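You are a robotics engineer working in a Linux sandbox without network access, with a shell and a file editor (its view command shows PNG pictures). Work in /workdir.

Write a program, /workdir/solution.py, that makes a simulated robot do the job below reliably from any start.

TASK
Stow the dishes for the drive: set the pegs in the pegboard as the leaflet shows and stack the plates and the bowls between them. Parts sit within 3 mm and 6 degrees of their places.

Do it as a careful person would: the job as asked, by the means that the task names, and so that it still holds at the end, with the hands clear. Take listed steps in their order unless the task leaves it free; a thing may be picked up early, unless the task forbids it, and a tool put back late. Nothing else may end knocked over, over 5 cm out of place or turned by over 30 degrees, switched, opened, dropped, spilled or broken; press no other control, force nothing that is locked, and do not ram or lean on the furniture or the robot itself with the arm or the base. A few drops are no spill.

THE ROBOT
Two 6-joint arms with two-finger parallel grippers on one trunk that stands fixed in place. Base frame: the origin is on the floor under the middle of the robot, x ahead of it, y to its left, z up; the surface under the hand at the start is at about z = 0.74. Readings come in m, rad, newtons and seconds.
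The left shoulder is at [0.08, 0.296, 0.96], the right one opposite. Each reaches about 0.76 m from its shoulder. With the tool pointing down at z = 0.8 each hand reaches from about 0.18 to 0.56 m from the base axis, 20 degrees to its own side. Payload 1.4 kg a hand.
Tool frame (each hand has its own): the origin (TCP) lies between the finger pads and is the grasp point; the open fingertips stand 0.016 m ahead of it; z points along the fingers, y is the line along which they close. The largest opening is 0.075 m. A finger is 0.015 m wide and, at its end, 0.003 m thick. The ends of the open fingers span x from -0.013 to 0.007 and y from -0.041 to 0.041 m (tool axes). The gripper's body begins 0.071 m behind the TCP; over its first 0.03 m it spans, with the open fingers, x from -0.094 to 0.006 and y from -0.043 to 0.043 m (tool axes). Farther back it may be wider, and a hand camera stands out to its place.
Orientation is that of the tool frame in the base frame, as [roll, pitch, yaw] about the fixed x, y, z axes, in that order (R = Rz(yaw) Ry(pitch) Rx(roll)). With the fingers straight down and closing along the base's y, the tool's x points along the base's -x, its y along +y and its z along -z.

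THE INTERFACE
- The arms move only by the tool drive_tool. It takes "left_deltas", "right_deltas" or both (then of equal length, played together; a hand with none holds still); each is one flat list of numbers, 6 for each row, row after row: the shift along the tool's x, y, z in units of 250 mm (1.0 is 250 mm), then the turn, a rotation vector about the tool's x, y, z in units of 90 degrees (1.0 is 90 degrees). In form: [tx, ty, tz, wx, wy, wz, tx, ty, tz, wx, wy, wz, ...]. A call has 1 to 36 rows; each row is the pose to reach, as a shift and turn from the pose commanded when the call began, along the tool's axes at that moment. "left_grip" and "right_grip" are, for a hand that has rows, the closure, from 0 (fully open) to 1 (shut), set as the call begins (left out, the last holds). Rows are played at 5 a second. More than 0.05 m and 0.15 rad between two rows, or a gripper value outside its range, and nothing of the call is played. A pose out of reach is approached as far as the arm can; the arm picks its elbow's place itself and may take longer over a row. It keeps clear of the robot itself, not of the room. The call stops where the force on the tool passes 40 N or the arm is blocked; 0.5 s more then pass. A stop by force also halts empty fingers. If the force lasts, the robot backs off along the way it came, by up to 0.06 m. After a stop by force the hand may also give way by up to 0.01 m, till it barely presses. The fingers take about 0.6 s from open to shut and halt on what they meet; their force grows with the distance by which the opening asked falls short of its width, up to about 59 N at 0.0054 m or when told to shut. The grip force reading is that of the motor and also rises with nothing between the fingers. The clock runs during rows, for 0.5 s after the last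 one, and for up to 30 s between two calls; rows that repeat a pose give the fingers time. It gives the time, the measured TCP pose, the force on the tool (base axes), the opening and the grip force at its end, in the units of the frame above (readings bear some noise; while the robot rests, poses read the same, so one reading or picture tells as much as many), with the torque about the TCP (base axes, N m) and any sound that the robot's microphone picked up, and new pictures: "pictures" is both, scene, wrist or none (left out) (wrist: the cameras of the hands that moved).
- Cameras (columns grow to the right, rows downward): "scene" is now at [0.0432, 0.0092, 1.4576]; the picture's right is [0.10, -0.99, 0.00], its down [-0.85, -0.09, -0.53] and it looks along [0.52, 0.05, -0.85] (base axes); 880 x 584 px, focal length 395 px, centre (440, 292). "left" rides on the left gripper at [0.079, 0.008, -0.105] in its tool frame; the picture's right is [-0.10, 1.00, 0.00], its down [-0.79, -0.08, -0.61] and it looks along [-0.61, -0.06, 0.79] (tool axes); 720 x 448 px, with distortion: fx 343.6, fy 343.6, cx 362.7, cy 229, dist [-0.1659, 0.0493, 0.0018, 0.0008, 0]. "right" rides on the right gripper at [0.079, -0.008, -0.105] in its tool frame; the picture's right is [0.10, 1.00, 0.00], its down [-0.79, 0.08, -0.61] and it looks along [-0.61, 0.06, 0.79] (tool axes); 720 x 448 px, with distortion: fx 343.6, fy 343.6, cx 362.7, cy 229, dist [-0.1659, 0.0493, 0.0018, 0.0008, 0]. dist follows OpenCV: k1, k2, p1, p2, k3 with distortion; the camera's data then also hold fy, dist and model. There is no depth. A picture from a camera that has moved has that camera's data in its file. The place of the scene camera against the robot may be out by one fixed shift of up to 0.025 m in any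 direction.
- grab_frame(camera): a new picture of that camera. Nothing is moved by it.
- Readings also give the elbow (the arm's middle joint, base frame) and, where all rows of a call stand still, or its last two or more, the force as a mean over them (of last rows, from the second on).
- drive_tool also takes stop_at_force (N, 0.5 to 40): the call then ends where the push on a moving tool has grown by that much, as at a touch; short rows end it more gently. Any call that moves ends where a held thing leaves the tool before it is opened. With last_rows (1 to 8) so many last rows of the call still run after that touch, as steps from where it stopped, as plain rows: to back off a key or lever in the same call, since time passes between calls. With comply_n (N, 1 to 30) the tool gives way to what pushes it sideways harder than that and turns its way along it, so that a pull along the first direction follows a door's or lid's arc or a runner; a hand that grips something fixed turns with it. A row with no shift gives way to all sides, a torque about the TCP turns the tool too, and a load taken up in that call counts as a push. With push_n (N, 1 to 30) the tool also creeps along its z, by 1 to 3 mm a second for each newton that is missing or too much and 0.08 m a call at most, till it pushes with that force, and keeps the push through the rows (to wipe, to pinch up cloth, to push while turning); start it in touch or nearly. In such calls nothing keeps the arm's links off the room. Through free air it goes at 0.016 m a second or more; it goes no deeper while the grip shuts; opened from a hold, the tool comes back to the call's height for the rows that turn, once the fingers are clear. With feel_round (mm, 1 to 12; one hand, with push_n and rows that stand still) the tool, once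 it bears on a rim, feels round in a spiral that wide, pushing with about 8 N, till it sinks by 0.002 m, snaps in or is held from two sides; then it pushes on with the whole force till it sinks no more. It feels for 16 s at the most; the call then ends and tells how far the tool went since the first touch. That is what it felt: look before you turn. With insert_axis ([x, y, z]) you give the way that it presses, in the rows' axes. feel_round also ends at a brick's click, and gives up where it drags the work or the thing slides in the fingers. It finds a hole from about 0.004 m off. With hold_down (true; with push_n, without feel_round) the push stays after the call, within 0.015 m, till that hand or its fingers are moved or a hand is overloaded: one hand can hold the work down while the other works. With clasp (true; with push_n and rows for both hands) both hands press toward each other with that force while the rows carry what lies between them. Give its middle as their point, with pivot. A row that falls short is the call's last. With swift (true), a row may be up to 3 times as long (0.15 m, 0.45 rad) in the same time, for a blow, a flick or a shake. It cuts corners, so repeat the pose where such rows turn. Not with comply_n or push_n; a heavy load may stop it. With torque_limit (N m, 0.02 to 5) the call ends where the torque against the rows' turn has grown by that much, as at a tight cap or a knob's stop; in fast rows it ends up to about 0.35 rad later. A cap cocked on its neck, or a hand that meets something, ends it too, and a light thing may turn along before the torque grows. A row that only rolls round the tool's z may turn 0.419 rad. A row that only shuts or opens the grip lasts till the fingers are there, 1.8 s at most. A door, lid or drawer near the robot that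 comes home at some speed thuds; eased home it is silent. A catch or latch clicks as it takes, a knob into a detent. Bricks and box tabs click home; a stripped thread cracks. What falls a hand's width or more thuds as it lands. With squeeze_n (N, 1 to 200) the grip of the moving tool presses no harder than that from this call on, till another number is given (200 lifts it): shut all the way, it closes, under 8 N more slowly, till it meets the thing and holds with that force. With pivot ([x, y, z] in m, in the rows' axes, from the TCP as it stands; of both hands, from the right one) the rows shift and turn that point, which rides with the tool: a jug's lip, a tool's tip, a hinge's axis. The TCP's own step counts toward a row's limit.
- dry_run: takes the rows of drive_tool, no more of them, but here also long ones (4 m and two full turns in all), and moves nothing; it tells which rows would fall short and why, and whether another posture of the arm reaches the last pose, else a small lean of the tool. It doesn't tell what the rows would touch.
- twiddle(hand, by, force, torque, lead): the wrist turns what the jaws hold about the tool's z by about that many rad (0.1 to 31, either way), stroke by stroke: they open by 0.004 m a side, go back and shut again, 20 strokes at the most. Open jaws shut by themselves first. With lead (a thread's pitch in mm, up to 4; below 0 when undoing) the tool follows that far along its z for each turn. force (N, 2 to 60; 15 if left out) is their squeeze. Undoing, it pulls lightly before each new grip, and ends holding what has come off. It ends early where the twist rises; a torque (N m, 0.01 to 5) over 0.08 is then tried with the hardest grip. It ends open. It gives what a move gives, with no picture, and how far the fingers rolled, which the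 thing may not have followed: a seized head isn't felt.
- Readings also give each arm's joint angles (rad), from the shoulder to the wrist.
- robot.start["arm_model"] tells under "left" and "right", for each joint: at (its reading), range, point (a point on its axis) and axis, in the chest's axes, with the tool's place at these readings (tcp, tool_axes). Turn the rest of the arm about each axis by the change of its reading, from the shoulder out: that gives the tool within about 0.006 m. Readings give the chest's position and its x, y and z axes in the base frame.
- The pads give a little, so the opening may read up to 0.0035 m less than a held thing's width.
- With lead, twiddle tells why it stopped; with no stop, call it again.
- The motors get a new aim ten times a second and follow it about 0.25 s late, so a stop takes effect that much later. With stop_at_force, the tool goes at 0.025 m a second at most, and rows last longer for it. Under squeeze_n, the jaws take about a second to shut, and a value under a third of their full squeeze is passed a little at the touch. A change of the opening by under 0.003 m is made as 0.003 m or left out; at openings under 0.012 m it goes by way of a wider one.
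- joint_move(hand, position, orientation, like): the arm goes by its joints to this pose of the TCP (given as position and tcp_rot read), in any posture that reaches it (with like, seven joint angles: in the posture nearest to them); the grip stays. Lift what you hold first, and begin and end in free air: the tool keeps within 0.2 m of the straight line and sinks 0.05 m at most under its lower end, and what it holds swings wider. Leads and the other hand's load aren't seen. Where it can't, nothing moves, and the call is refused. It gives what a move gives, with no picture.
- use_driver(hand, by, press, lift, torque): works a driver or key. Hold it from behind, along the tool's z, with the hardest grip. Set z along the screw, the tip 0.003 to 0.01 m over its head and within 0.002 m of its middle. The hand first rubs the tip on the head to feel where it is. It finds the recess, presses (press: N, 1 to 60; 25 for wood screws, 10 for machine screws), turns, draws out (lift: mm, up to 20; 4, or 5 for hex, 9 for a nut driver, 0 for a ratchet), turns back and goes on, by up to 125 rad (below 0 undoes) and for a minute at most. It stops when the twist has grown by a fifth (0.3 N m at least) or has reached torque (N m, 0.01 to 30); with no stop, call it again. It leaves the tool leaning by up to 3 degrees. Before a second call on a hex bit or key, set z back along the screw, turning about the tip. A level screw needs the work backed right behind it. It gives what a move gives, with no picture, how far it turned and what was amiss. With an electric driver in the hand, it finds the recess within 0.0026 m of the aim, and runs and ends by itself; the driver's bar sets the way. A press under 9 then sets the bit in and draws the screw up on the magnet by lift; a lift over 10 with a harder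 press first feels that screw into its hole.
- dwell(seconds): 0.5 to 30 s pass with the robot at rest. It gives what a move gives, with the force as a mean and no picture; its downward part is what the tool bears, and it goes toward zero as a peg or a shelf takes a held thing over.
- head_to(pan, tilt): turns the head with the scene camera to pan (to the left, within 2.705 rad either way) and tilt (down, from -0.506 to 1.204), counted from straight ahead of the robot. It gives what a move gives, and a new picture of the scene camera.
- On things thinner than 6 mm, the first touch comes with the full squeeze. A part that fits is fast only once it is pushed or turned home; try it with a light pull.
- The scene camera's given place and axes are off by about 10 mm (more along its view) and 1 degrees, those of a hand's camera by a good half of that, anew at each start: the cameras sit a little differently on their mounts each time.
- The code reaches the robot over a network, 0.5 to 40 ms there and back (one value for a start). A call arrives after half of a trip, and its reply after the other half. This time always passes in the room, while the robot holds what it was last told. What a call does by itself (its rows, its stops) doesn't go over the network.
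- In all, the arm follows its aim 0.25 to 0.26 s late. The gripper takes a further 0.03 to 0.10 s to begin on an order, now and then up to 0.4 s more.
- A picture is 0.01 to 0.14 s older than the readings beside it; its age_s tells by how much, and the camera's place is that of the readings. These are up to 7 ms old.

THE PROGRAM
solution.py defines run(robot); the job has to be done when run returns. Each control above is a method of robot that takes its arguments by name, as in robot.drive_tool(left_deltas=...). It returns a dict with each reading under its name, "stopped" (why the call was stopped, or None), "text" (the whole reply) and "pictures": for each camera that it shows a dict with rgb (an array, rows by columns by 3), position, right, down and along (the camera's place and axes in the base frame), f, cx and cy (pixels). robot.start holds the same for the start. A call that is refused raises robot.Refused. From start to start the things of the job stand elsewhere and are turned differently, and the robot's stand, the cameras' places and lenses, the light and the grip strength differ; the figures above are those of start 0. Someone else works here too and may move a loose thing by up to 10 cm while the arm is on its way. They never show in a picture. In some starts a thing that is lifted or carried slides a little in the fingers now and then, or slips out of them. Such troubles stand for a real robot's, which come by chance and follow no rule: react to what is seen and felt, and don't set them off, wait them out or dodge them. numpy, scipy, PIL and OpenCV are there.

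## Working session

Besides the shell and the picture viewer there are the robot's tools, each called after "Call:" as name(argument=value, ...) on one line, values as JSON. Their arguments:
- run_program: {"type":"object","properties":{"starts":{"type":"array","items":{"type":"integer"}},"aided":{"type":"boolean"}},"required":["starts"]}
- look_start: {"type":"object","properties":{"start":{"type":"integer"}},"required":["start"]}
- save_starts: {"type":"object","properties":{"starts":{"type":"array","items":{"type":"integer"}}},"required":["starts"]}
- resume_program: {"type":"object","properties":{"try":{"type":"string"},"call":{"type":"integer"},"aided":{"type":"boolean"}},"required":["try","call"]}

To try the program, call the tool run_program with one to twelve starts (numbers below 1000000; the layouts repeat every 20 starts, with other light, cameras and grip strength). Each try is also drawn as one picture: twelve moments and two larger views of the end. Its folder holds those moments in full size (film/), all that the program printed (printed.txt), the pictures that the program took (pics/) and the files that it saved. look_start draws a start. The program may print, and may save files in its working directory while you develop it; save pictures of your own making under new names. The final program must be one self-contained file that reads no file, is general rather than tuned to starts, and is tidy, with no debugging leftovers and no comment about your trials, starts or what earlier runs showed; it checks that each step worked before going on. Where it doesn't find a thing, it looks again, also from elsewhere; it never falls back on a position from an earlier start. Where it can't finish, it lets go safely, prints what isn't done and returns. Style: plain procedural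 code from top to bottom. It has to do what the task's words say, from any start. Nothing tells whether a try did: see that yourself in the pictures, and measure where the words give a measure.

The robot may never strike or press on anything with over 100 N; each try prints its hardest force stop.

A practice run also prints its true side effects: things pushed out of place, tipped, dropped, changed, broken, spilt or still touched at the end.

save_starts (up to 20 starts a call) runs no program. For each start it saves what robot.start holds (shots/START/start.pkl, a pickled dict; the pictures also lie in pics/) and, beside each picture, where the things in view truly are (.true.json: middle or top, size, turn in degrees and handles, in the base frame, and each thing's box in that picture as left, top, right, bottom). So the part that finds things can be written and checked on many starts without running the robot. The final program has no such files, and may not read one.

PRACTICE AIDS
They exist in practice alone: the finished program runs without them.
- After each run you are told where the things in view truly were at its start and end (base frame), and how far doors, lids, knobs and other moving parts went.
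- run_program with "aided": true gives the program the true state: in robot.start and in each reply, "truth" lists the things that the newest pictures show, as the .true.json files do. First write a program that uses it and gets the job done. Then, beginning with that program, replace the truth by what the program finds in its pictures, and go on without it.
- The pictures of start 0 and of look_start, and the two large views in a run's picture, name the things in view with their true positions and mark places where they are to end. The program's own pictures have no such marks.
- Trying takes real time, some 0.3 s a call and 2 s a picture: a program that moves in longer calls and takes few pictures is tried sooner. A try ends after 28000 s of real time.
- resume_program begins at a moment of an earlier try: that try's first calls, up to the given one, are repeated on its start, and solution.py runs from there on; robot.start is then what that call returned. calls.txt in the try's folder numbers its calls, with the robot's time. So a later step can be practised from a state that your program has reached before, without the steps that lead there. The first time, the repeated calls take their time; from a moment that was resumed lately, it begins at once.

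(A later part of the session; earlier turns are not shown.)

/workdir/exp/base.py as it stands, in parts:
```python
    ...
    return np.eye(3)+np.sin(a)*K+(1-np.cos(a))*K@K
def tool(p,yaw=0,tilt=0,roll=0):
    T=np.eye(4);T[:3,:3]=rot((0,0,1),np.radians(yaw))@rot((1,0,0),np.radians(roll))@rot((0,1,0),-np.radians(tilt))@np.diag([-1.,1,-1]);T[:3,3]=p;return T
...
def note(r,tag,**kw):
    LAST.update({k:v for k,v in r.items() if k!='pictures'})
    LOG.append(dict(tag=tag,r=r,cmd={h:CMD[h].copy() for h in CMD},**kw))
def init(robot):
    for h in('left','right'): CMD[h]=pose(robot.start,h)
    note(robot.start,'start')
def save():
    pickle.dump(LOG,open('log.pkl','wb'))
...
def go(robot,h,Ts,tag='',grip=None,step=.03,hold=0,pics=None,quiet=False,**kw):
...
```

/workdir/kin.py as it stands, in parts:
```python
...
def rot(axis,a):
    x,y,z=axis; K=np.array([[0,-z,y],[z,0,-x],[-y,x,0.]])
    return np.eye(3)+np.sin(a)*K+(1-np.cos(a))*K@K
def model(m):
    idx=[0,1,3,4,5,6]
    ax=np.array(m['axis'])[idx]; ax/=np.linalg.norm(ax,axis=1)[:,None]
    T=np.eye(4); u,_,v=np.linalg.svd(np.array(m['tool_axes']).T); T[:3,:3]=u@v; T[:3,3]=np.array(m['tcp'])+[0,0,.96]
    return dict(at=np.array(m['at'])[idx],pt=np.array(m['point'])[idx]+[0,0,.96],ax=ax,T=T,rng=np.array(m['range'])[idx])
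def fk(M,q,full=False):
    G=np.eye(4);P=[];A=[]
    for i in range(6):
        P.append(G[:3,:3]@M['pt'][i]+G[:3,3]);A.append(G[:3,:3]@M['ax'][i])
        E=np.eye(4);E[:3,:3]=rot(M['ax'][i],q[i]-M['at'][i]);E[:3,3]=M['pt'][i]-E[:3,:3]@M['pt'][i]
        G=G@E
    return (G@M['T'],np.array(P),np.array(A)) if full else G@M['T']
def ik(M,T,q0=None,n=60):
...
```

```bash
cd /workdir/runs/003_start0; ls . pics; cut -c1-220 printed.txt | head -130; head -5 calls.txt | cut -c1-300
```

```text
.:
calls.txt
film
film.png
log.pkl
pics
printed.txt
solution.py

pics:
000_left.json
000_left.png
000_right.json
000_right.png
000_scene.json
000_scene.png
002_scene.json
002_scene.png
003_left.json
003_left.png
004_left.json
004_left.png
005_left.json
005_left.png
007_left.json
007_left.png
008_left.json
008_left.png
009_left.json
009_left.png
010_left.json
010_left.png
012_left.json
012_left.png
013_left.json
013_left.png
015_left.json
015_left.png
015_scene.json
015_scene.png
016_left.json
016_left.png
016_scene.json
016_scene.png
017_left.json
017_left.png
017_scene.json
017_scene.png
018_left.json
018_left.png
018_scene.json
018_scene.png
019_left.json
019_left.png
019_scene.json
019_scene.png
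020_right.json
020_right.png
020_scene.json
020_scene.png
021_right.json
021_right.png
021_scene.json
021_scene.png
['Refused', 'start']
1 park right t 1.7 pos [ 0.2516 -0.5003  0.9693] err [ 1.6 -0.3 -0.7] [-0.02  0.97 -1.29] F [6.8, -3.8, 2.6] w 0.075 0.0 None
time_s: 1.7
left_position: [0.3103, 0.2467, 0.9943]
left_tcp_rot: [3.138, 0.005, 3.135]
left_force: [0.5, -0.4, 0.3]
left_ft_torque: [-0.01, 0.0, 0.01]
left_gripper_width: 0.075
left_gripper_force: 0.1
left_joint angles: [0.182, 0.098, 0.0, 1.665, 1.374, 1.574, 0.175]
left_elbow: [0.105, 0.2919, 1.2228]
right_position: [0.2516, -0.5003, 0.9693]
right_tcp_rot: [-3.141, -0.017, 3.119]
right_force: [6.8, -3.8, 2.6]
right_ft_torque: [-0.05, 0.07, -0.09]
right_gripper_width: 0.075
right_gripper_force: 0.0
right_joint angles: [-0.702, 0.155, 0.0, 1.703, 1.297, 1.583, -0.679]
right_elbow: [0.1059, -0.339, 1.2209]
right joints allow a turn about the tool's z of: [2.967, -1.396]
chest position: [-0.0001, -0.0, 0.96]
chest axes: [[1.0, 0.0, 0.0], [0.0, 1.0, 0.0], [0.0, 0.0, 1.0]]
head pan, tilt: [0.103, 1.016]
2 park left t 4.0 pos [0.2441 0.493  0.9681] err [-5.9 -7.  -1.9] [0.19 1.03 1.58] F [-3.7, -2.9, -2.7] w 0.075 0.2 None
time_s: 4.0
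left_position: [0.2441, 0.493, 0.9681]
left_tcp_rot: [3.138, -0.018, -3.114]
left_force: [-3.7, -2.9, -2.7]
left_ft_torque: [-0.05, 0.06, 0.06]
left_gripper_width: 0.075
left_gripper_force: 0.2
left_joint angles: [-0.698, 0.117, 0.0, 1.752, 1.285, 1.583, -0.67]
left_elbow: [0.0989, 0.333, 1.2221]
right_position: [0.2509, -0.5, 0.9687]
right_tcp_rot: [3.14, -0.017, 3.129]
right_force: [6.1, -3.6, 2.2]
right_ft_torque: [0.01, 0.06, -0.05]
right_gripper_width: 0.075
right_gripper_force: 0.0
right_joint angles: [-0.702, 0.155, 0.0, 1.707, 1.295, 1.58, -0.689]
right_elbow: [0.1059, -0.339, 1.2209]
left joints allow a turn about the tool's z of: [1.396, -2.967]
chest position: [-0.0001, -0.0, 0.96]
chest axes: [[1.0, 0.0, 0.0], [0.0, 1.0, 0.0], [0.0, 0.0, 1.0]]
head pan, tilt: [0.103, 1.016]
3 board left t 7.4 pos [0.4808 0.1956 0.9021] err [ 0.8 -4.4  2.1] [-0.61 -0.97 -0.84] F [-11.6, 3.0, -2.8] w 0.075 0.1 None
4 board left t 8.7 pos [0.4742 0.2023 0.8406] err [-5.8  2.3 -9.4] [ 0.32  2.75 -0.68] F [9.4, -1.9, -0.5] w 0.075 0.2 None
5 board left t 10.0 pos [0.5008 0.1479 0.828 ] err [ 0.8 -2.1  8. ] [-0.53 -0.08 -1.08] F [1.7, 0.4, 2.4] w 0.075 0.0 None
6 board left t 11.4 pos [0.5506 0.1487 0.8581] err [ 0.6 -1.3  8.1] [-0.33 -1.6   1.26] F [-9.1, 1.9, 0.4] w 0.075 0.1 None
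7 board left t 12.5 pos [0.5872 0.1514 0.8705] err [-2.8  1.4 10.5] [-0.12 -0.2   0.64] F [-4.0, 0.0, 1.7] w 0.075 0.0 None
8 board left t 13.9 pos [0.5891 0.0725 0.8738] err [-0.9  2.5 13.8] [-0.8  -1.39  0.88] F [-11.3, 3.6, -0.9] w 0.075 0.1 None
9 board left t 16.2 pos [0.4703 0.2661 0.8105] err [ 0.3 -3.9 -9.5] [-0.42  0.62 -1.12] F [7.9, 0.3, -2.7] w 0.075 0.0 None
10 board left t 17.3 pos [0.5004 0.2664 0.8044] err [ 0.4 -3.6  4.4] [-0.21 -1.   -0.76] F [-9.7, 0.4, -0.9] w 0.075 0.0 None
11 board left t 19.1 pos [0.5004 0.1472 0.8084] err [ 0.4 -2.8  8.4] [-1.11 -0.99 -0.98] F [-10.0, 2.8, 1.0] w 0.075 0.1 None
12 up left t 20.4 pos [0.4589 0.1475 0.8964] err [ 8.9 -2.5 -3.6] [-0.99 -0.77 -0.56] F [8.6, -3.0, 1.0] w 0.075 0.1 None
13 pegs left t 22.1 pos [0.3593 0.1482 0.8683] err [-0.7 -1.8 -1.7] [ 0.45  1.81 -0.94] F [5.1, -1.5, 0.0] w 0.0371 0.0 None
14 pegs left t 23.7 pos [0.3281 0.1502 0.8475] err [-1.9  0.2 -2.5] [ 0.66  1.56 -0.84] F [5.1, -2.7, -1.6] w 0.02 0.0 None
15 pegs left t 25.2 pos [0.3251 0.1524 0.8624] err [-4.9  2.4 -7.6] [ 0.36  1.11 -0.55] F [2.0, 1.6, -4.4] w 0.0 45.2 None
16 plate left t 28.4 pos [0.3674 0.4023 0.8677] err [-2.6  2.3 -2.3] [ 0.46 -0.4   0.61] F [-5.3, -3.1, -0.4] w 0.075 0.0 None
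17 plate left t 30.0 pos [0.3263 0.3985 0.8075] err [-3.7 -1.5 -2.5] [-0.57  1.51  0.75] F [2.4, 0.0, 0.8] w 0.075 0.0 None
18 bowl right t 33.3 pos [ 0.329  -0.1711  0.855 ] err [-1.  -1.1  5. ] [-0.16  0.82  1.04] F [0.8, -2.0, 3.6] w 0.075 0.0 None
19 bowl right t 34.1 pos [ 0.3246 -0.171   0.8473] err [24.6 -1.  37.3] [-0.07  0.48  0.6 ] F [1.4, -1.6, 3.5] w 0.075 0.1 None
20 up left t 35.5 pos [0.3447 0.4035 0.9058] err [14.7  3.5  5.8] [ 0.46 -4.69  0.39] F [-4.0, -0.8, -0.8] w 0.075 0.1 None
21 small left t 38.2 pos [0.5034 0.1477 0.8238] err [ 3.4 -2.3  3.8] [-1.06 -1.42 -1.4 ] F [-7.7, 3.5, -0.2] w 0.075 0.0 None
22 small left t 38.9 pos [0.5012 0.1481 0.8251] err [ 0.2 -1.9  5.1] [-0.73 -0.79 -0.88] F [-8.5, 3.8, 0.6] w 0.075 0.1 None
23 small left t 39.6 pos [0.503  0.148  0.8258] err [ 1.  -2.   5.8] [-0.73 -0.8  -0.76] F [-8.2, 4.7, -0.6] w 0.075 0.0 None
24 small left t 40.3 pos [0.5033 0.1479 0.826 ] err [ 0.3 -2.1  6. ] [-0.73 -0.8  -0.76] F [-9.5, 4.2, -0.1] w 0.075 0.1 None
25 small left t 41.1 pos [0.5045 0.1484 0.8251] err [ 0.5 -1.6  5.1] [-0.79 -0.68 -0.73] F [-10.2, 3.6, 0.6] w 0.075 0.0 None
26 small left t 41.8 pos [0.5064 0.1477 0.826 ] err [ 0.4 -2.3  6. ] [-0.84 -0.91 -0.69] F [-9.3, 4.8, 1.3] w 0.075 0.0 None
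27 small left t 42.5 pos [0.508  0.1477 0.8269] err [ 0.  -2.3  6.9] [-0.84 -0.97 -0.69] F [-9.8, 2.8, -0.4] w 0.075 0.0 None
28 small left t 43.2 pos [0.5078 0.1479 0.827 ] err [ 0.8 -2.1  7. ] [-0.73 -0.91 -0.65] F [-5.8, 2.0, -0.5] w 0.075 0.0 None
29 small left t 44.0 pos [0.5078 0.1479 0.8269] err [ 1.8 -2.1  6.9] [-0.73 -0.91 -0.65] F [-5.6, 2.1, 0.7] w 0.075 0.1 None
30 small left t 44.7 pos [0.5078 0.1477 0.827 ] err [ 2.8 -2.3  7. ] [-0.73 -0.91 -0.65] F [-3.1, 1.4, -0.5] w 0.075 0.1 None
31 small left t 45.4 pos [0.5078 0.147  0.8273] err [ 3.8 -3.   7.3] [-0.73 -0.91 -0.65] F [-0.5, -0.6, 0.8] w 0.075 0.1 None
32 small left t 46.1 pos [0.5055 0.1467 0.8255] err [ 3.5 -3.3  5.5] [-0.68 -0.62 -0.86] F [4.1, -0.9, 2.0] w 0.075 0.1 None
33 small left t 46.8 pos [0.5008 0.1482 0.8216] err [ 0.8 -1.8  1.6] [-0.35  0.24 -0.85] F [4.5, -0.3, 1.2] w 0.075 0.0 None
34 small left t 47.6 pos [0.4974 0.1491 0.8188] err [-0.6 -0.9 -1.2] [-0.19  0.81 -0.79] F [6.5, -1.8, 0.5] w 0.075 0.1 None
35 small left t 48.3 pos [0.4947 0.1499 0.816 ] err [-1.3 -0.1 -4. ] [-0.08  1.21 -0.75] F [6.3, -1.9, -1.0] w 0.075 0.1 None
36 small left t 49.0 pos [0.4949 0.1503 0.8158] err [-3.1  0.3 -4.2] [-0.08  1.09 -0.64] F [3.6, -1.0, -0.6] w 0.075 0.0 None
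37 small left t 49.7 pos [0.4948 0.1503 0.8157] err [-5.2  0.3 -4.3] [-0.08  1.09 -0.64] F [0.1, 0.1, 0.4] w 0.075 0.1 None
38 small left t 50.5 pos [0.4951 0.1509 0.8158] err [-4.9 -0.1 -4.2] [-0.08  1.09 -0.64] F [-0.1, 1.0, -0.3] w 0.075 0.0 None
39 small left t 51.2 pos [0.4954 0.1515 0.816 ] err [-4.6 -0.5 -4. ] [-0.08  1.09 -0.52] F [-1.7, 1.0, -0.5] w 0.075 0.0 None
40 small left t 51.9 pos [0.4955 0.1517 0.8161] err [-4.5 -1.3 -3.9] [-0.08  1.09 -0.52] F [-1.1, 1.0, -0.4] w 0.075 0.0 None
41 small left t 52.6 pos [0.4956 0.152  0.816 ] err [-4.4 -2.  -4. ] [-0.08  1.09 -0.41] F [-0.7, -0.4, -0.4] w 0.075 0.1 None
42 small left t 53.4 pos [0.4959 0.1527 0.8162] err [-4.1 -3.3 -3.8] [-0.08  1.09 -0.41] F [0.3, -0.5, -1.7] w 0.075 0.1 None
43 small left t 54.1 pos [0.4967 0.1546 0.8161] err [-3.3 -3.4 -3.9] [-0.08  1.09 -0.24] F [-0.8, -0.8, -0.6] w 0.075 0.0 None
44 small left t 54.8 pos [0.4968 0.1547 0.8161] err [-3.2 -2.3 -3.9] [-0.08  1.09 -0.24] F [1.1, -1.4, 0.0] w 0.075 0.0 None
45 small left t 55.5 pos [0.4967 0.1546 0.8161] err [-3.3 -1.4 -3.9] [-0.08  1.09 -0.24] F [-0.2, 0.0, -0.6] w 0.075 0.2 None
46 small left t 56.2 pos [0.4967 0.1543 0.8161] err [-3.3 -0.7 -3.9] [-0.08  1.09 -0.24] F [-0.5, -0.6, -0.7] w 0.075 0.1 None
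47 small left t 57.0 pos [0.4965 0.1539 0.8161] err [-3.5 -0.1 -3.9] [-0.08  1.09 -0.35] F [-3.2, 0.4, -0.4] w 0.075 0.1 None
48 small left t 57.7 pos [0.4961 0.1526 0.8162] err [-3.9  0.6 -3.8] [-0.08  1.09 -0.41] F [-0.9, 0.6, -0.4] w 0.075 0.1 None
49 small left t 58.4 pos [0.4959 0.1519 0.8163] err [-4.1  1.9 -3.7] [-0.08  0.98 -0.47] F [-2.7, 1.0, -1.4] w 0.075 0.0 None
50 small left t 59.2 pos [0.4958 0.1514 0.8163] err [-4.2  3.4 -3.7] [-0.08  0.98 -0.52] F [-3.4, 1.8, -0.4] w 0.075 0.2 None
51 small left t 59.9 pos [0.4953 0.148  0.8166] err [-4.7  2.  -3.4] [-0.19  0.86 -0.68] F [-5.5, 2.7, -0.9] w 0.075 0.0 None
52 small left t 60.7 pos [0.4955 0.1481 0.8168] err [-4.5  0.1 -3.2] [-0.19  0.86 -0.68] F [-4.6, 2.1, -1.1] w 0.075 0.0 None
53 small left t 61.4 pos [0.4962 0.1492 0.817 ] err [-3.8 -0.8 -3. ] [-0.19  0.86 -0.56] F [-0.1, -1.0, -1.1] w 0.075 0.0 None
54 small left t 62.1 pos [0.4963 0.1494 0.817 ] err [-3.7 -0.6 -4. ] [-0.19  0.86 -0.56] F [-0.3, 0.6, -1.3] w 0.075 0.0 None
55 small left t 62.8 pos [0.4964 0.1495 0.8172] err [-3.6 -0.5 -4.8] [-0.19  0.86 -0.45] F [-0.8, 0.7, -1.5] w 0.075 0.0 None
56 small left t 63.6 pos [0.4965 0.1496 0.8174] err [-3.5 -0.4 -5.6] [-0.19  0.86 -0.45] F [-1.9, 0.4, -1.5] w 0.075 0.1 None
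57 small left t 64.3 pos [0.4963 0.1491 0.8174] err [-3.7 -0.9 -6.6] [-0.19  0.81 -0.56] F [-3.8, 2.0, -2.3] w 0.075 0.0 None
58 small left t 65.0 pos [0.4959 0.1497 0.8178] err [-4.1 -0.3 -8.2] [-0.19  0.86 -0.56] F [-3.4, 0.3, -1.7] w 0.075 0.0 None
59 small left t 65.7 pos [0.4956 0.1502 0.8182] err [-4.4  0.2 -9.8] [-0.08  1.09 -0.47] F [-3.8, 1.4, -2.3] w 0.075 0.0 None
60 small left t 66.4 pos [0.4957 0.1503 0.8182] err [-4.3  0.3 -8.8] [-0.08  1.09 -0.47] F [-1.8, 0.9, -2.1] w 0.075 0.1 None
61 small left t 67.2 pos [0.4958 0.1504 0.8182] err [-4.2  0.4 -7.8] [-0.08  1.09 -0.47] F [-2.2, 1.8, -2.4] w 0.075 0.1 None
62 small left t 67.9 pos [0.4957 0.15   0.8182] err [-4.3  0.  -6.8] [-0.08  1.09 -0.47] F [-3.6, 1.0, -2.3] w 0.075 0.1 None
63 small left t 68.6 pos [0.4958 0.15   0.8182] err [-4.2  0.  -5.8] [-0.08  1.09 -0.47] F [-3.0, 1.2, -1.9] w 0.075 0.0 None
64 small left t 69.3 pos [0.4956 0.1496 0.8181] err [-4.4 -0.4 -3.9] [-0.08  1.04 -0.52] F [-2.0, 1.3, -1.1] w 0.075 0.1 None
65 small left t 70.0 pos [0.4958 0.1499 0.818 ] err [-4.2 -0.1 -2. ] [-0.08  1.04 -0.47] F [-1.8, 0.6, -0.3] w 0.075 0.1 None
66 small left t 70.8 pos [0.496  0.1493 0.8179] err [-4.  -0.7 -0.1] [-0.19  1.04 -0.56] F [0.7, -0.4, 0.1] w 0.075 0.1 None
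67 small left t 71.5 pos [0.4983 0.1492 0.8181] err [-1.7 -0.8  2.1] [-0.25  0.46 -0.47] F [1.9, -0.5, 0.9] w 0.075 0.1 None
68 small left t 72.2 pos [0.4985 0.1492 0.8182] err [-1.5 -0.8  0.2] [-0.3   0.46 -0.37] F [0.2, -0.4, -0.5] w 0.075 0.1 None
69 small left t 72.9 pos [0.4983 0.1487 0.8184] err [-1.7 -1.3 -1.6] [-0.3   0.52 -0.54] F [-1.0, 1.0, -1.5] w 0.075 0.0 None
1 1.7 s drive_tool
2 4.0 s drive_tool
3 7.4 s drive_tool
4 8.7 s drive_tool
5 10.0 s drive_tool
```

```bash
cd /workdir; cat > mont.py <<'E'
import cv2,numpy as np
def mont(ims,cols,path,scale=1,labels=None):
    ims=[i.copy() for i in ims]
    H=max(i.shape[0] for i in ims);W=max(i.shape[1] for i in ims)
    out=np.zeros((H*((len(ims)+cols-1)//cols),W*cols,3),np.uint8)
    for k,i in enumerate(ims):
        i=np.ascontiguousarray(i[:,:,::-1]) if i.ndim==3 else cv2.cvtColor(i,cv2.COLOR_GRAY2BGR)
        if labels: cv2.putText(i,str(labels[k]),(5,20),0,.6,(0,255,255),2)
        out[k//cols*H:k//cols*H+i.shape[0],k%cols*W:k%cols*W+i.shape[1]]=i
    if scale!=1: out=cv2.resize(out,None,fx=scale,fy=scale,interpolation=cv2.INTER_AREA if scale<1 else cv2.INTER_CUBIC)
    cv2.imwrite(path,out)
E
python3 -c "
import pickle
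from mont import *
L=pickle.load(open('runs/003_start0/log.pkl','rb'))
ks=[3,5,7,10,13,14]
mont([L[k]['r']['pictures']['left']['rgb'] for k in ks],2,'tmp/a.png',labels=ks)
mont([L[k]['r']['pictures'][c]['rgb'] for k,c in [(15,'left'),(16,'left'),(17,'left'),(19,'right')]],2,'tmp/b.png',labels=[15,16,17,19])
print(L[19]['r']['text'][-600:]); print(L[19]['r'].keys())
"
```

```text
right_tcp_rot: [-3.14, 0.777, -3.13]
right_force: [1.4, -1.6, 3.5]
right_ft_torque: [-0.04, 0.12, 0.12]
right_gripper_width: 0.075
right_gripper_force: 0.1
right_joint angles: [0.62, -0.131, 0.0, 2.667, -0.072, 1.984, 0.461]
right_elbow: [0.0478, -0.3079, 1.222]
right hand out of reach, approached as far as the arm can: row 1 (row 1: the arm would meet the robot's body; short by 0.015 m and 0.0 rad)
right joints allow a turn about the tool's z of: [1.571, -2.618]
chest position: [-0.0001, -0.0, 0.96]
chest axes: [[1.0, 0.0, 0.0], [0.0, 1.0, 0.0], [0.0, 0.0, 1.0]]
head pan, tilt: [0.103, 1.016]
dict_keys(['stopped', 'text', 'time_s', 'left_position', 'left_tcp_rot', 'left_force', 'left_ft_torque', 'left_gripper_width', 'left_gripper_force', 'left_joint angles', 'left_elbow', 'right_position', 'right_tcp_rot', 'right_force', 'right_ft_torque', 'right_gripper_width', 'right_gripper_force', 'right_joint angles', 'right_elbow', 'right hand out of reach, approached as far as the arm can', "right joints allow a turn about the tool's z of", 'chest position', 'chest axes', 'head pan, tilt', 'truth', 'pictures'])
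```

View /workdir/tmp/a.png

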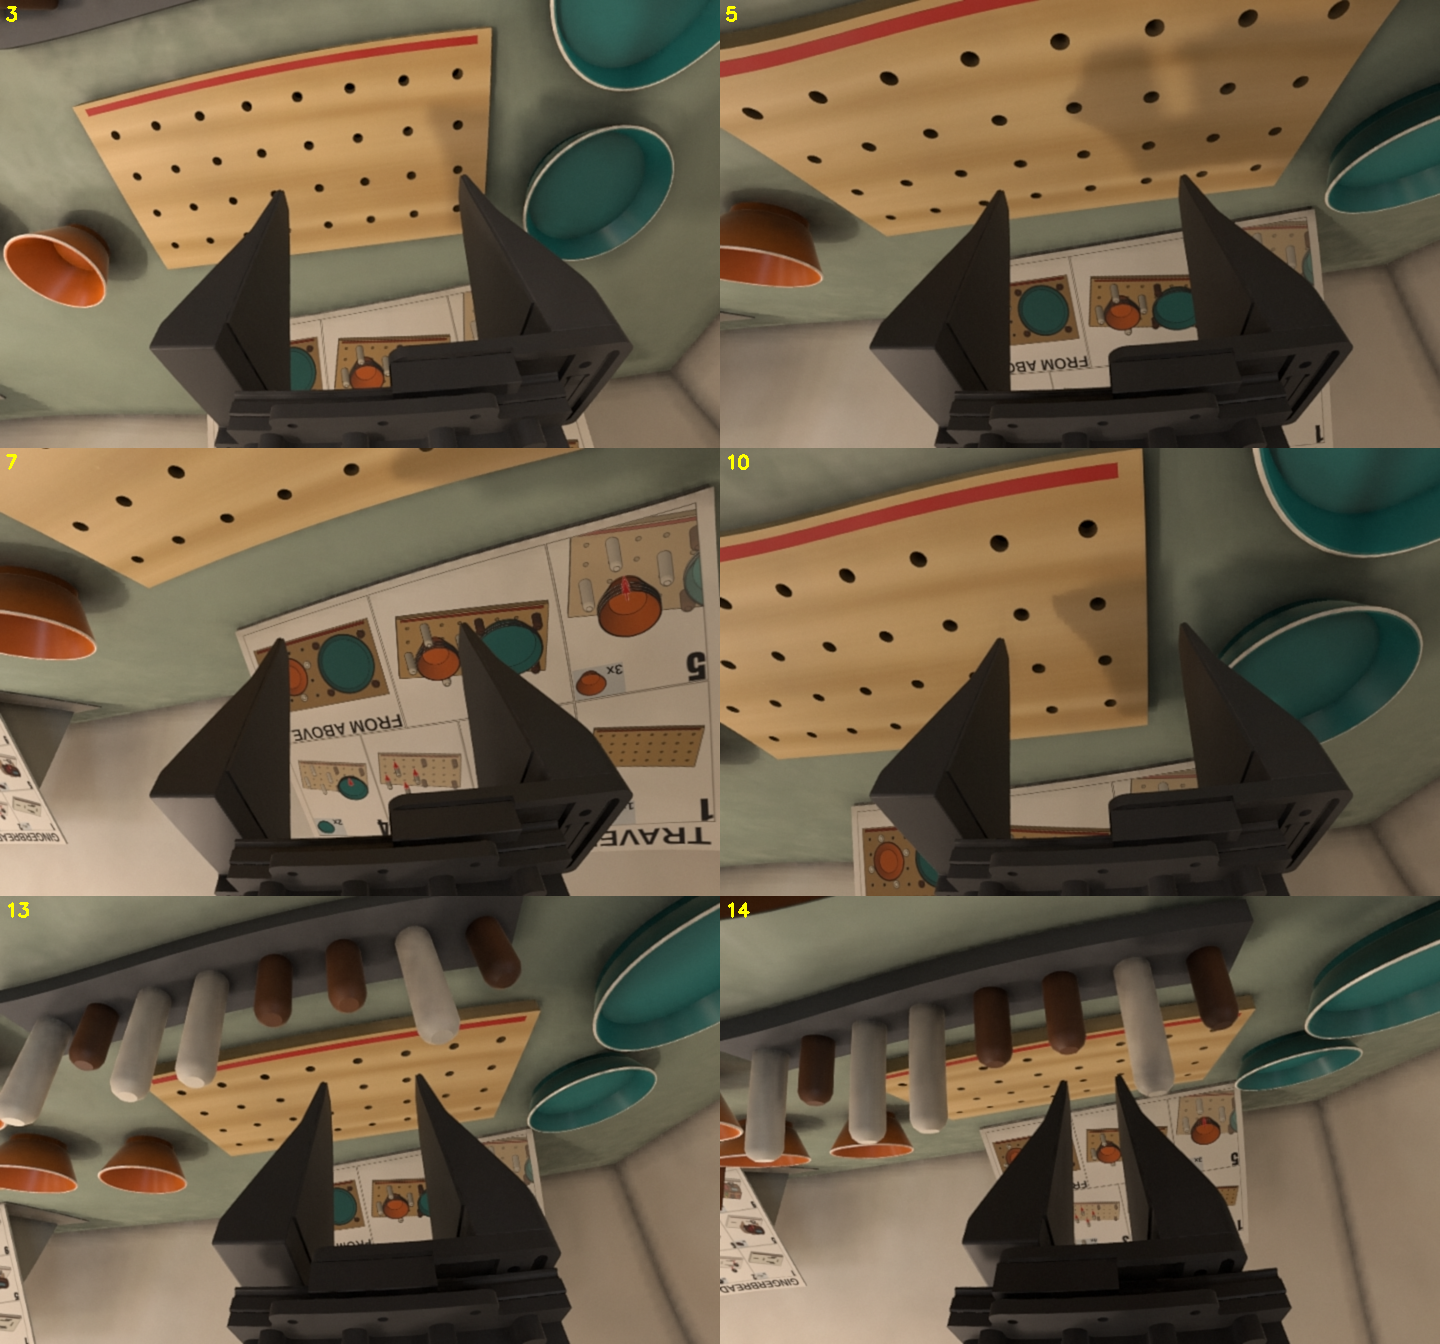

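View /workdir/tmp/b.png

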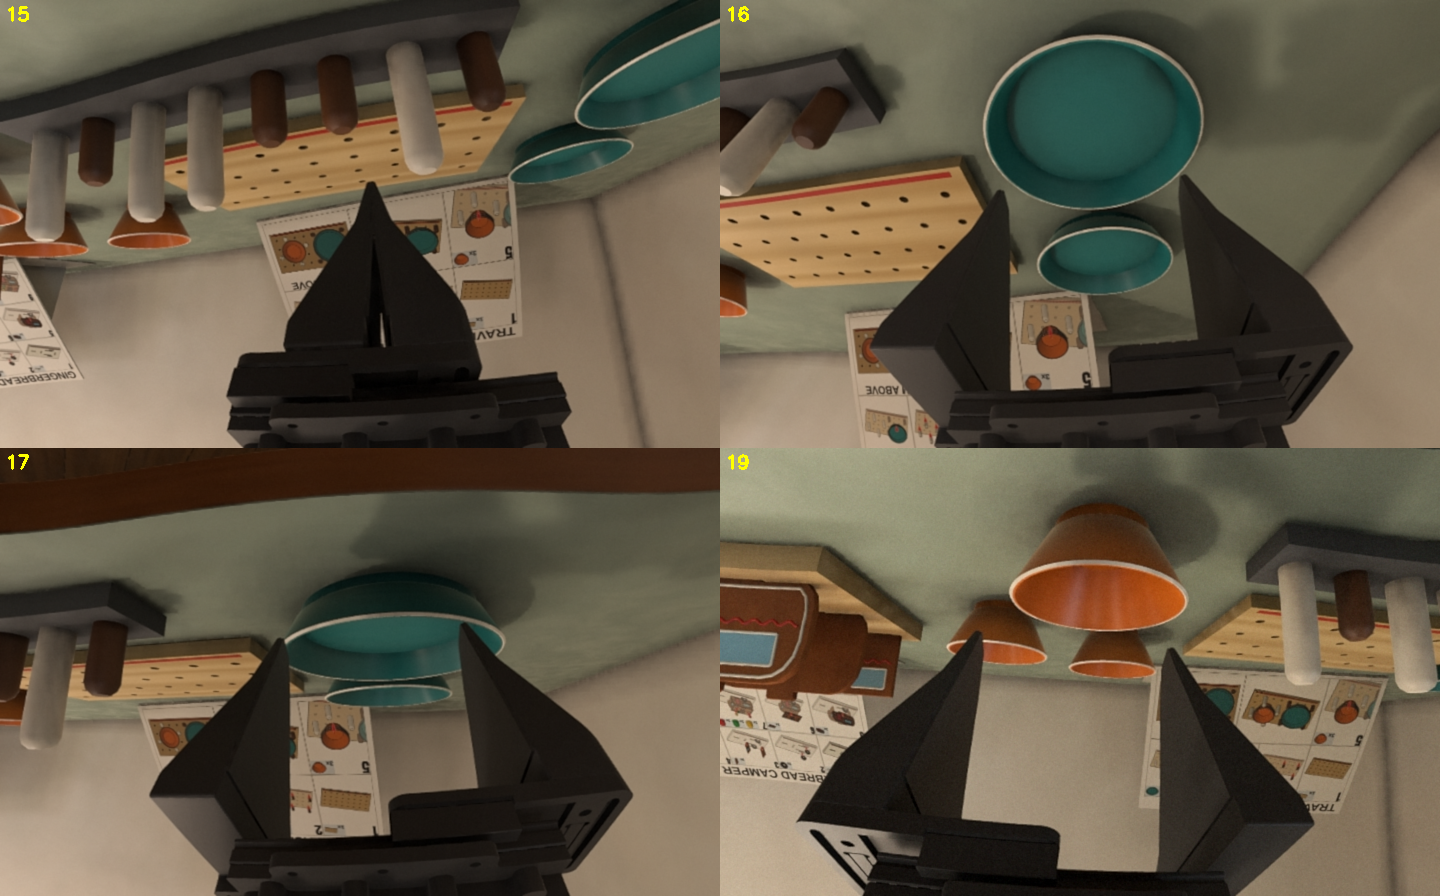

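```bash
cd /workdir; cat > a1.py <<'E'
import pickle,cv2,numpy as np
from kin import *
from scipy.optimize import least_squares
from mont import mont
L=pickle.load(open('runs/003_start0/log.pkl','rb'))
def K(p): return np.array([[p['f'],0,p['cx']],[0,p.get('fy',p['f']),p['cy']],[0,0,1]]),np.array(p.get('dist',np.zeros(5)),float)
def camT(p):
    T=np.eye(4);u,_,v=np.linalg.svd(np.c_[p['right'],p['down'],p['along']]);T[:3,:3]=u@v;T[:3,3]=p['position'];return T
def proj(p,T,X):
    Xc=(np.asarray(X,float).reshape(-1,3)-T[:3,3])@T[:3,:3]
    return cv2.projectPoints(Xc,np.zeros(3),np.zeros(3),*K(p))[0][:,0]
def holes(p):
    r=p['rgb'][:,:,0].astype(np.float32);r=cv2.GaussianBlur(r,(0,0),.7)
    bg=cv2.morphologyEx(r,cv2.MORPH_CLOSE,cv2.getStructuringElement(cv2.MORPH_ELLIPSE,(31,31)))
    m=(r<.6*bg).astype(np.uint8)
    n,lab,st,c=cv2.connectedComponentsWithStats(m)
    out=[]
    for i in range(1,n):
        x,y,w,h,a=st[i]
        if a<6 or w>32 or h>32 or x<4 or y<4 or x+w>r.shape[1]-4 or y+h>r.shape[0]-4:continue
        sl=np.s_[y-4:y+h+4,x-4:x+w+4];mm=(lab[sl]==i).astype(np.uint8)
        ring=(cv2.dilate(mm,np.ones((7,7)))>0)&(cv2.dilate(mm,np.ones((3,3)))==0)
        px=p['rgb'][sl][ring].astype(float)
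        if np.mean((px[:,0]>1.4*px[:,2])&(px[:,1]>.6*px[:,0])&(px[:,0]>60))<.95:continue
        out.append([*c[i],a])
    return np.array(out)
def grid(c,yaw,pitch=.04):
    R=rot((0,0,1),np.radians(yaw))
    return np.array([np.r_[c,.754]+R@[(i-3.5)*pitch,(j-1.5)*pitch,0] for i in range(8) for j in range(4)])
if __name__=='__main__':
  G=grid([.53,.131],-89)
  for k in [3,4,5,6,7,8,9,10,11,13,16]:
    r=L[k]['r'];p=r['pictures']['left'];T=camT(p);H=holes(p)
    best=None
    U=proj(p,T,G)
    for h in H:
        for u in U:
            if np.linalg.norm(h[:2]-u)>45:continue
            D=np.linalg.norm(H[:,None,:2]-(U+h[:2]-u)[None],axis=2)
            s=np.maximum(0,1-D.min(1)/8).sum()-.02*np.linalg.norm(h[:2]-u)
            if best is None or s>best[0]:best=(s,D)
    D=best[1]
    def TT(x):
        A=T.copy();A[:3,:3]=Ro.from_rotvec(x[3:]).as_matrix()@T[:3,:3];A[:3,3]+=x[:3];return A
    x=np.zeros(6)
    for th in(8,8,4):
        ok=D.min(1)<th;j=D.argmin(1)
        f=least_squares(lambda x:(proj(p,TT(x),G[j[ok]])-H[ok,:2]).ravel(),x);x=f.x
        D=np.linalg.norm(H[:,None,:2]-proj(p,TT(x),G)[None],axis=2)
    A=TT(x);Tt=np.eye(4);Tt[:3,:3]=Ro.from_euler('xyz',r['left_tcp_rot']).as_matrix();Tt[:3,3]=r['left_position']
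    true=A@np.linalg.inv(T)@Tt
    circ=[]
    for jj,h in zip(j[ok],H[ok]):
        a=np.linspace(0,2*np.pi,40);circ.append(.008*np.sqrt(h[2]/cv2.contourArea(proj(p,A,G[jj]+.004*np.c_[np.cos(a),np.sin(a),0*a]).astype(np.float32))))
    print(k,len(H),ok.sum(),'rms %.2f'%np.sqrt(np.mean(f.fun**2)),'dcam',np.round(x[:3]*1000,1),'rot',np.round(np.degrees(x[3:]),2),'dtcp',np.round(1000*(true[:3,3]-Tt[:3,3]),1),'dia %.1f'%(1000*np.median(circ)))
E
python3 a1.py
```

```text
3 29 29 rms 0.10 dcam [ 8.  -3.5  8.9] rot [ 1.94  2.06 -0.82] dtcp [ 4.  -1.1  5.7] dia 7.8
4 29 29 rms 0.13 dcam [ 0.5 -0.7  8.7] rot [ 2.25  3.74 -0.31] dtcp [-4.8  1.9  1.6] dia 7.8
5 30 30 rms 0.12 dcam [0.3 1.  5.8] rot [ 2.53  2.79 -0.22] dtcp [-2.4  3.  -0.5] dia 7.8
6 18 18 rms 0.08 dcam [ 0.4 -2.9  6.2] rot [2.28 2.12 0.15] dtcp [-1.4 -0.6  0.5] dia 8.0
7 8 8 rms 0.05 dcam [-2.6 -2.3  4.3] rot [2.3  2.86 0.19] dtcp [-4.1 -0.5 -3.4] dia 8.1
8 5 4 rms 0.04 dcam [-2.   0.7  2.9] rot [2.6  2.26 0.26] dtcp [-2.9  2.6 -4.3] dia 8.1
9 24 24 rms 0.11 dcam [ 3.4 -4.1  7.8] rot [ 1.42  2.85 -0.49] dtcp [-0.9 -2.8  2.6] dia 7.7
10 24 24 rms 0.09 dcam [ 5.2 -5.7  9.3] rot [ 1.47  2.54 -0.64] dtcp [ 1.1 -4.5  4.8] dia 7.9
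11 28 28 rms 0.12 dcam [ 4.6 -1.7  8.7] rot [ 2.31  2.33 -0.71] dtcp [0.8 0.8 4.4] dia 8.0
13 28 28 rms 0.13 dcam [1.6 3.4 4.1] rot [ 3.22  2.11 -0.18] dtcp [-0.5  6.2 -0.7] dia 7.0
16 28 28 rms 0.14 dcam [ 3.4 -8.4  7.7] rot [-0.21  2.87 -0.17] dtcp [-0.3 -9.   2.2] dia 6.8
```

```bash
cd /workdir; cat > a2.py <<'E'
import pickle,numpy as np
from kin import *
L=pickle.load(open('runs/003_start0/log.pkl','rb'))
M=model(L[0]['r']['arm_model']['left'])
idx=[0,1,3,4,5,6];qp=None
for k,l in enumerate(L):
    if l.get('hand')!='left':continue
    r=l['r'];q=np.array(r['left_joint angles'])[idx]
    qc,e=ik(M,l['cmd']['left'],q)
    F,P,A=fk(M,q,True);J=np.vstack([np.cross(A,F[:3,3]-P).T,A.T])
    tau=J.T@np.r_[r['left_force'],r['left_ft_torque']]
    if k<38 or k>56: print(k,'fkerr',np.round(1000*(F[:3,3]-r['left_position']),1),'dq',np.round(1000*(q-qp)).astype(int) if qp is not None else '','cmd-q',np.round(1000*(qc-q)).astype(int),'tau',np.round(tau,2))
    qp=q
E
python3 a2.py | sed 's/  */ /g'
```

```text
2 fkerr [ 0.2 -0.1 -0.1] dq cmd-q [ -9 19 -33 1 -12 -37] tau [-0.24 0.7 1.85 1.1 -0.06 0.18]
3 fkerr [ 0.1 -0.1 0.1] dq [ 918 742 -843 69 -19 876] cmd-q [ -8 15 -16 20 7 6] tau [ 0.01 1.72 3.23 2.65 0.06 -0.19]
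4 fkerr [0.3 0.1 0.6] dq [ 17 -280 718 -712 78 9] cmd-q [ 5 -29 16 -33 11 13] tau [ 0. -0.85 -3.04 -2.22 -0.04 -0.04]
5 fkerr [-0.4 -0.4 0. ] dq [ 126 6 101 -316 91 89] cmd-q [ 0 15 9 -17 16 14] tau [-0.29 -1.19 -1.16 -0.46 0.12 -0.16]
6 fkerr [-0.1 0.6 -0.3] dq [ -58 94 -274 133 -126 -248] cmd-q [ -5 28 -24 23 -17 -23] tau [ 0.35 0.63 2.59 1.95 -0.05 0.07]
7 fkerr [-0.4 0.1 -0.7] dq [ -27 9 0 -159 -20 -35] cmd-q [ 0 28 -7 -19 -6 -9] tau [ 0.48 -0.48 0.59 0.68 -0.11 0.13]
8 fkerr [-0.3 0.3 -0.4] dq [ 125 92 -162 46 -28 -31] cmd-q [ 2 44 -37 18 -8 -14] tau [ 0.59 1.43 3.48 2.5 -0.17 0.13]
9 fkerr [-0.1 -0.1 0.1] dq [-323 -162 401 233 21 69] cmd-q [ -7 -26 2 14 10 12] tau [-0.3 -0.18 -2.28 -1.93 0.08 -0.09]
10 fkerr [-0.3 -0. -0.1] dq [ -7 167 -267 161 -2 0] cmd-q [ -7 20 -18 14 4 6] tau [ 0.23 1.86 3.51 2.35 -0.03 -0.1 ]
11 fkerr [0.4 0.5 0.4] dq [ 246 86 -176 91 33 241] cmd-q [ 0 30 -19 13 14 14] tau [ 0.38 1.04 3. 2.45 -0.21 -0.18]
12 fkerr [ 0.2 0.1 -0.3] dq [ 30 -248 73 181 7 37] cmd-q [ 6 -22 20 22 13 13] tau [-0.04 -1.08 -2.88 -2.32 -0.07 0.08]
13 fkerr [ 0.1 0.1 -0. ] dq [ 182 -518 878 -611 194 122] cmd-q [ 1 -24 28 -31 15 12] tau [-0.23 -0.34 -1.69 -1.08 0.12 -0.05]
14 fkerr [-0.3 -0. 0. ] dq [ 150 -164 384 -420 204 52] cmd-q [ 4 -10 14 -28 19 13] tau [ 0.06 -0.03 -1.5 -0.87 -0.15 -0. ]
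15 fkerr [ 0.1 -0.1 0.2] dq [ 3 -67 -12 71 7 7] cmd-q [ 1 -7 -19 10 12 6] tau [-0.64 1.12 1.12 0.31 0.1 -0.07]
16 fkerr [-0.2 -0.3 0. ] dq [-1017 267 -440 475 -555 -823] cmd-q [ 6 10 -23 22 -7 -4] tau [ 0.25 0.62 2.18 1.41 -0.09 0.26]
17 fkerr [0.4 0.3 0.4] dq [-161 -143 654 -869 -227 -49] cmd-q [ -5 2 6 -29 -15 -14] tau [ 0.17 -0.41 -0.97 -0.42 -0.05 0.05]
20 fkerr [-0.1 0.1 -0.2] dq [ 114 -49 -600 941 185 10] cmd-q [ 5 18 -10 72 19 -10] tau [-0.22 0.41 1.48 0.97 0.05 0.09]
21 fkerr [0.2 0.1 0.2] dq [ 717 753 -681 -27 241 642] cmd-q [ 3 15 -15 31 18 23] tau [-0.28 1.15 2.82 1.95 0.11 -0.23]
22 fkerr [ 0.5 -0.2 0.1] dq [ 2 0 -7 18 5 11] cmd-q [ 0 18 -13 15 13 11] tau [-0.31 0.89 2.86 2.11 0.09 -0.22]
23 fkerr [-0.3 -0.4 -0.4] dq [ 0 5 -10 7 0 0] cmd-q [-1 17 -9 10 13 10] tau [-0.72 1.43 3.19 2.17 0.21 -0.28]
24 fkerr [-0.1 -0.5 -0.5] dq [ 0 2 -4 2 0 0] cmd-q [ -2 18 -11 11 12 9] tau [-0.37 1.35 3.41 2.41 0.08 -0.19]
25 fkerr [ 0. -0.5 0.4] dq [-2 3 -5 1 0 0] cmd-q [ 0 19 -13 12 12 9] tau [ 0.02 1.1 3.37 2.5 -0.08 -0.18]
26 fkerr [-0.2 -0.4 0.3] dq [ 0 4 -10 4 0 0] cmd-q [ -2 22 -15 13 12 7] tau [-0.63 0.72 3.01 2.35 0.18 -0.26]
27 fkerr [ 0.2 -0.1 -0. ] dq [ -2 5 -11 5 0 0] cmd-q [ -1 24 -17 14 11 6] tau [ 0.3 1.45 3.4 2.38 -0.1 -0.17]
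28 fkerr [ 0.6 -0.3 0.4] dq [ 0 0 -2 2 0 0] cmd-q [ 0 20 -8 9 11 7] tau [ 0.04 1.04 2.17 1.5 -0.1 -0.1 ]
29 fkerr [ 0.6 -0.3 0.5] dq [0 0 0 0 0 0] cmd-q [ 0 17 -2 7 12 7] tau [-0.03 0.43 1.74 1.36 -0.03 -0.12]
30 fkerr [ 0.6 -0.1 0.4] dq [0 0 0 0 0 0] cmd-q [ 1 13 4 4 12 8] tau [-0.07 0.63 1.22 0.8 -0. -0.13]
31 fkerr [-0.2 -0.2 -0. ] dq [2 0 0 2 0 0] cmd-q [ 0 10 10 0 12 9] tau [ 0.46 -0.36 -0.17 -0.01 -0.17 -0.07]
32 fkerr [-0. -0.1 0.1] dq [2 0 6 0 0 0] cmd-q [-1 3 16 -5 13 10] tau [-0.13 -1.46 -1.94 -1.08 0.03 -0.05]
33 fkerr [-0.2 -0.4 -0.1] dq [ 1 0 15 0 0 0] cmd-q [ 0 -4 13 -10 13 12] tau [-0.45 -1.16 -1.81 -1.12 0.14 -0.07]
34 fkerr [-0.3 -0.1 -0.3] dq [ 0 0 11 0 0 2] cmd-q [ 1 -10 14 -15 13 11] tau [-0.08 -1.08 -2.33 -1.55 -0. -0.02]
35 fkerr [ 0.2 0.2 -0. ] dq [ 0 0 10 -4 2 1] cmd-q [ 3 -17 16 -16 12 11] tau [-0.02 -0.43 -1.91 -1.48 -0.11 0.02]
36 fkerr [0.6 0. 0.3] dq [-1 0 0 -2 0 0] cmd-q [ 2 -11 4 -9 11 10] tau [-0.02 -0.17 -1.02 -0.78 -0.03 -0.03]
37 fkerr [ 0. 0.3 -0.2] dq [0 0 2 0 0 0] cmd-q [ 1 -4 -10 -4 11 9] tau [ 0.01 -0.09 -0.03 0.07 -0.05 -0.06]
57 fkerr [0.4 0.5 0.4] dq [0 0 0 0 0 0] cmd-q [ 0 -8 -11 8 9 5] tau [-0.22 1.61 2.05 1.1 0.01 -0.14]
58 fkerr [-0.1 0.2 -0.2] dq [0 0 0 4 0 0] cmd-q [ 0 -11 -15 11 9 5] tau [ 0.42 1.16 1.52 0.8 -0.19 -0.03]
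59 fkerr [ 0.3 0.3 -0.2] dq [-1 0 -2 3 0 -2] cmd-q [ 1 -14 -16 14 9 7] tau [ 0.01 1.49 1.9 0.96 -0.07 -0.08]
60 fkerr [ 0.2 0.2 -0.2] dq [0 0 0 0 0 0] cmd-q [ 1 -12 -15 11 9 7] tau [-0.12 1.16 1.19 0.51 0.01 -0.03]
61 fkerr [ 0.1 0.1 -0.2] dq [0 0 0 0 0 0] cmd-q [ 1 -11 -13 8 9 7] tau [-0.45 1.42 1.53 0.71 0.1 -0.07]
62 fkerr [ 0. -0.1 -0.2] dq [1 0 0 0 0 2] cmd-q [ 0 -10 -11 4 9 5] tau [ 0.12 1.56 1.9 1. -0.06 -0.06]
63 fkerr [-0.1 -0.1 -0.2] dq [0 0 0 0 0 0] cmd-q [ 0 -8 -9 1 9 5] tau [-0.01 1.28 1.59 0.83 -0.08 -0.08]
64 fkerr [0.8 0.1 0.5] dq [ 0 0 -2 0 0 0] cmd-q [ 0 -5 -4 -5 9 5] tau [-0.21 0.83 1.09 0.61 0.02 -0.1 ]
65 fkerr [ 0.6 -0.2 0.6] dq [0 0 0 0 0 0] cmd-q [ 0 -2 -1 -11 9 5] tau [ 0.06 0.45 0.78 0.52 -0.11 -0.05]
66 fkerr [ 0.3 0.4 -0.2] dq [ 0 2 0 -1 0 0] cmd-q [ 0 0 2 -16 9 5] tau [ 0.11 -0.08 -0.22 -0.12 -0.08 -0.01]
67 fkerr [ 0.2 0.2 -0. ] dq [-1 0 0 -9 0 0] cmd-q [ 1 3 5 -14 9 5] tau [-0.04 -0.58 -0.81 -0.41 -0.01 -0.01]
68 fkerr [ 0. 0.2 -0.1] dq [0 0 0 0 0 0] cmd-q [ 1 0 2 -8 9 5] tau [ 0.19 0.19 0.04 -0.04 -0.13 0. ]
69 fkerr [0.3 0.2 0.5] dq [ 1 -2 0 0 0 0] cmd-q [ 0 -2 -1 -1 9 5] tau [-0.22 0.82 0.81 0.34 0.03 -0.09]
```

```bash
cd /workdir; python3 - <<'E'
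s=open('kin.py').read()
a=s.index('def model');b=s.index('def tool')
open('exp/base.py','a').write(s[a:b]+'''
IDX=[0,1,3,4,5,6]
def joints(r,h): return np.array(r[h+'_joint angles'])[IDX]
def jmove(robot,h,T):
    r=robot.joint_move(hand=h,position=[float(v) for v in T[:3,3]],orientation=[float(v) for v in Ro.from_matrix(T[:3,:3]).as_euler('xyz')])
    CMD[h]=T.copy();note(r,'jmove',hand=h);return r
''')
E
cat > exp/e2.py <<'E'
def run(robot):
    init(robot)
    h='left';M=model(robot.start['arm_model'][h])
    r=jmove(robot,'right',tool([.25,-.5,.97]))
    r=jmove(robot,h,tool([.48,.2,.88],0,20))
    print(r['text'][-400:])
    r=go(robot,h,CMD[h],hold=2)
    T0=tool([.50,.17,.83],0,20)
    q0,_=ik(M,T0,joints(r,h))
    go(robot,h,T0,hold=3,pics='wrist')
    for i in range(6):
        for d in (.06,0,-.06,0):
            q=q0.copy();q[i]+=d*(.7 if i<3 else 1.5)
            go(robot,h,fk(M,q),f'j{i}',hold=3,pics='wrist',step=.01,quiet=True)
    save()
E
cat exp/base.py exp/e2.py > solution.py
```

```text
(no output)
```

Call:
run_program(starts=[0])

```text
start 0: the program ran to its end; ended at 42 s after 28 calls; force stops 0; side effects: none; picture: runs/004_start0/film.png
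truly, at the start (base frame, m): dish pegboard middle [0.53, 0.131, 0.747], turned -89.0 degrees; short peg middle [0.362, 0.232, 0.771], turned -88.0 degrees; short peg middle [0.365, 0.153, 0.771], turned -88.0 degrees; short peg middle [0.366, 0.113, 0.771], turned -88.0 degrees; short peg middle [0.371, -0.007, 0.771], turned -88.0 degrees; tall peg middle [0.363, 0.192, 0.786], turned -88.0 degrees; tall peg middle [0.368, 0.073, 0.786], turned -88.0 degrees; tall peg middle [0.37, 0.033, 0.786], turned -88.0 degrees; tall peg middle [0.373, -0.047, 0.786], turned -88.0 degrees; camping plate middle [0.411, 0.399, 0.755], turned -100.0 degrees; camping plate middle [0.584, 0.402, 0.755], turned -91.0 degrees; camping bowl middle [0.385, -0.168, 0.764], turned -89.0 degrees; camping bowl middle [0.542, -0.254, 0.764], turned -100.0 degrees; camping bowl middle [0.589, -0.129, 0.764], turned -94.0 degrees; door side cookie middle [0.44, -0.465, 0.801], turned -90.0 degrees; window side cookie middle [0.515, -0.465, 0.801], turned 90.0 degrees
truly, at the end (base frame, m): dish pegboard middle [0.53, 0.131, 0.747], turned -89.0 degrees; short peg middle [0.362, 0.232, 0.771], turned -88.0 degrees; short peg middle [0.365, 0.153, 0.771], turned -88.0 degrees; short peg middle [0.366, 0.113, 0.771], turned -88.0 degrees; short peg middle [0.371, -0.007, 0.771], turned -88.0 degrees; tall peg middle [0.363, 0.192, 0.786], turned -88.0 degrees; tall peg middle [0.368, 0.073, 0.786], turned -88.0 degrees; tall peg middle [0.37, 0.033, 0.786], turned -88.0 degrees; tall peg middle [0.373, -0.047, 0.786], turned -88.0 degrees; camping plate middle [0.411, 0.399, 0.755], turned -100.0 degrees; camping plate middle [0.584, 0.402, 0.755], turned -91.0 degrees; camping bowl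 middle [0.385, -0.168, 0.764], turned -89.0 degrees; camping bowl middle [0.542, -0.254, 0.764], turned -100.0 degrees; camping bowl middle [0.589, -0.129, 0.764], turned -94.0 degrees; peg holder middle [0.367, 0.093, 0.748], turned -88.0 degrees; door side cookie middle [0.44, -0.465, 0.801], turned -90.0 degrees
t_tcp_rot: [-3.134, -0.009, 3.121]
right_force: [2.6, -2.4, 2.1]
right_ft_torque: [0.02, 0.03, -0.05]
right_gripper_width: 0.075
right_gripper_force: 0.0
right_joint angles: [-0.71, 0.145, 0.0, 1.705, 1.293, 1.581, -0.689]
right_elbow: [0.1039, -0.338, 1.2209]
chest position: [-0.0001, -0.0, 0.96]
chest axes: [[1.0, -0.0001, 0.0], [0.0001, 1.0, 0.0], [0.0, 0.0, 1.0]]
head pan, tilt: [0.103, 1.016]
3  left t 3.1 pos [0.4721 0.2015 0.876 ] err [-7.9  1.5 -4. ] [-0.08  1.49 -0.64] F [-4.1, 1.8, -1.3] w 0.075 0.1 None
4  left t 4.8 pos [0.4926 0.1739 0.8337] err [-7.4  3.9  3.7] [-0.19  0.81 -0.45] F [-7.5, 2.1, 0.3] w 0.075 0.2 None
```

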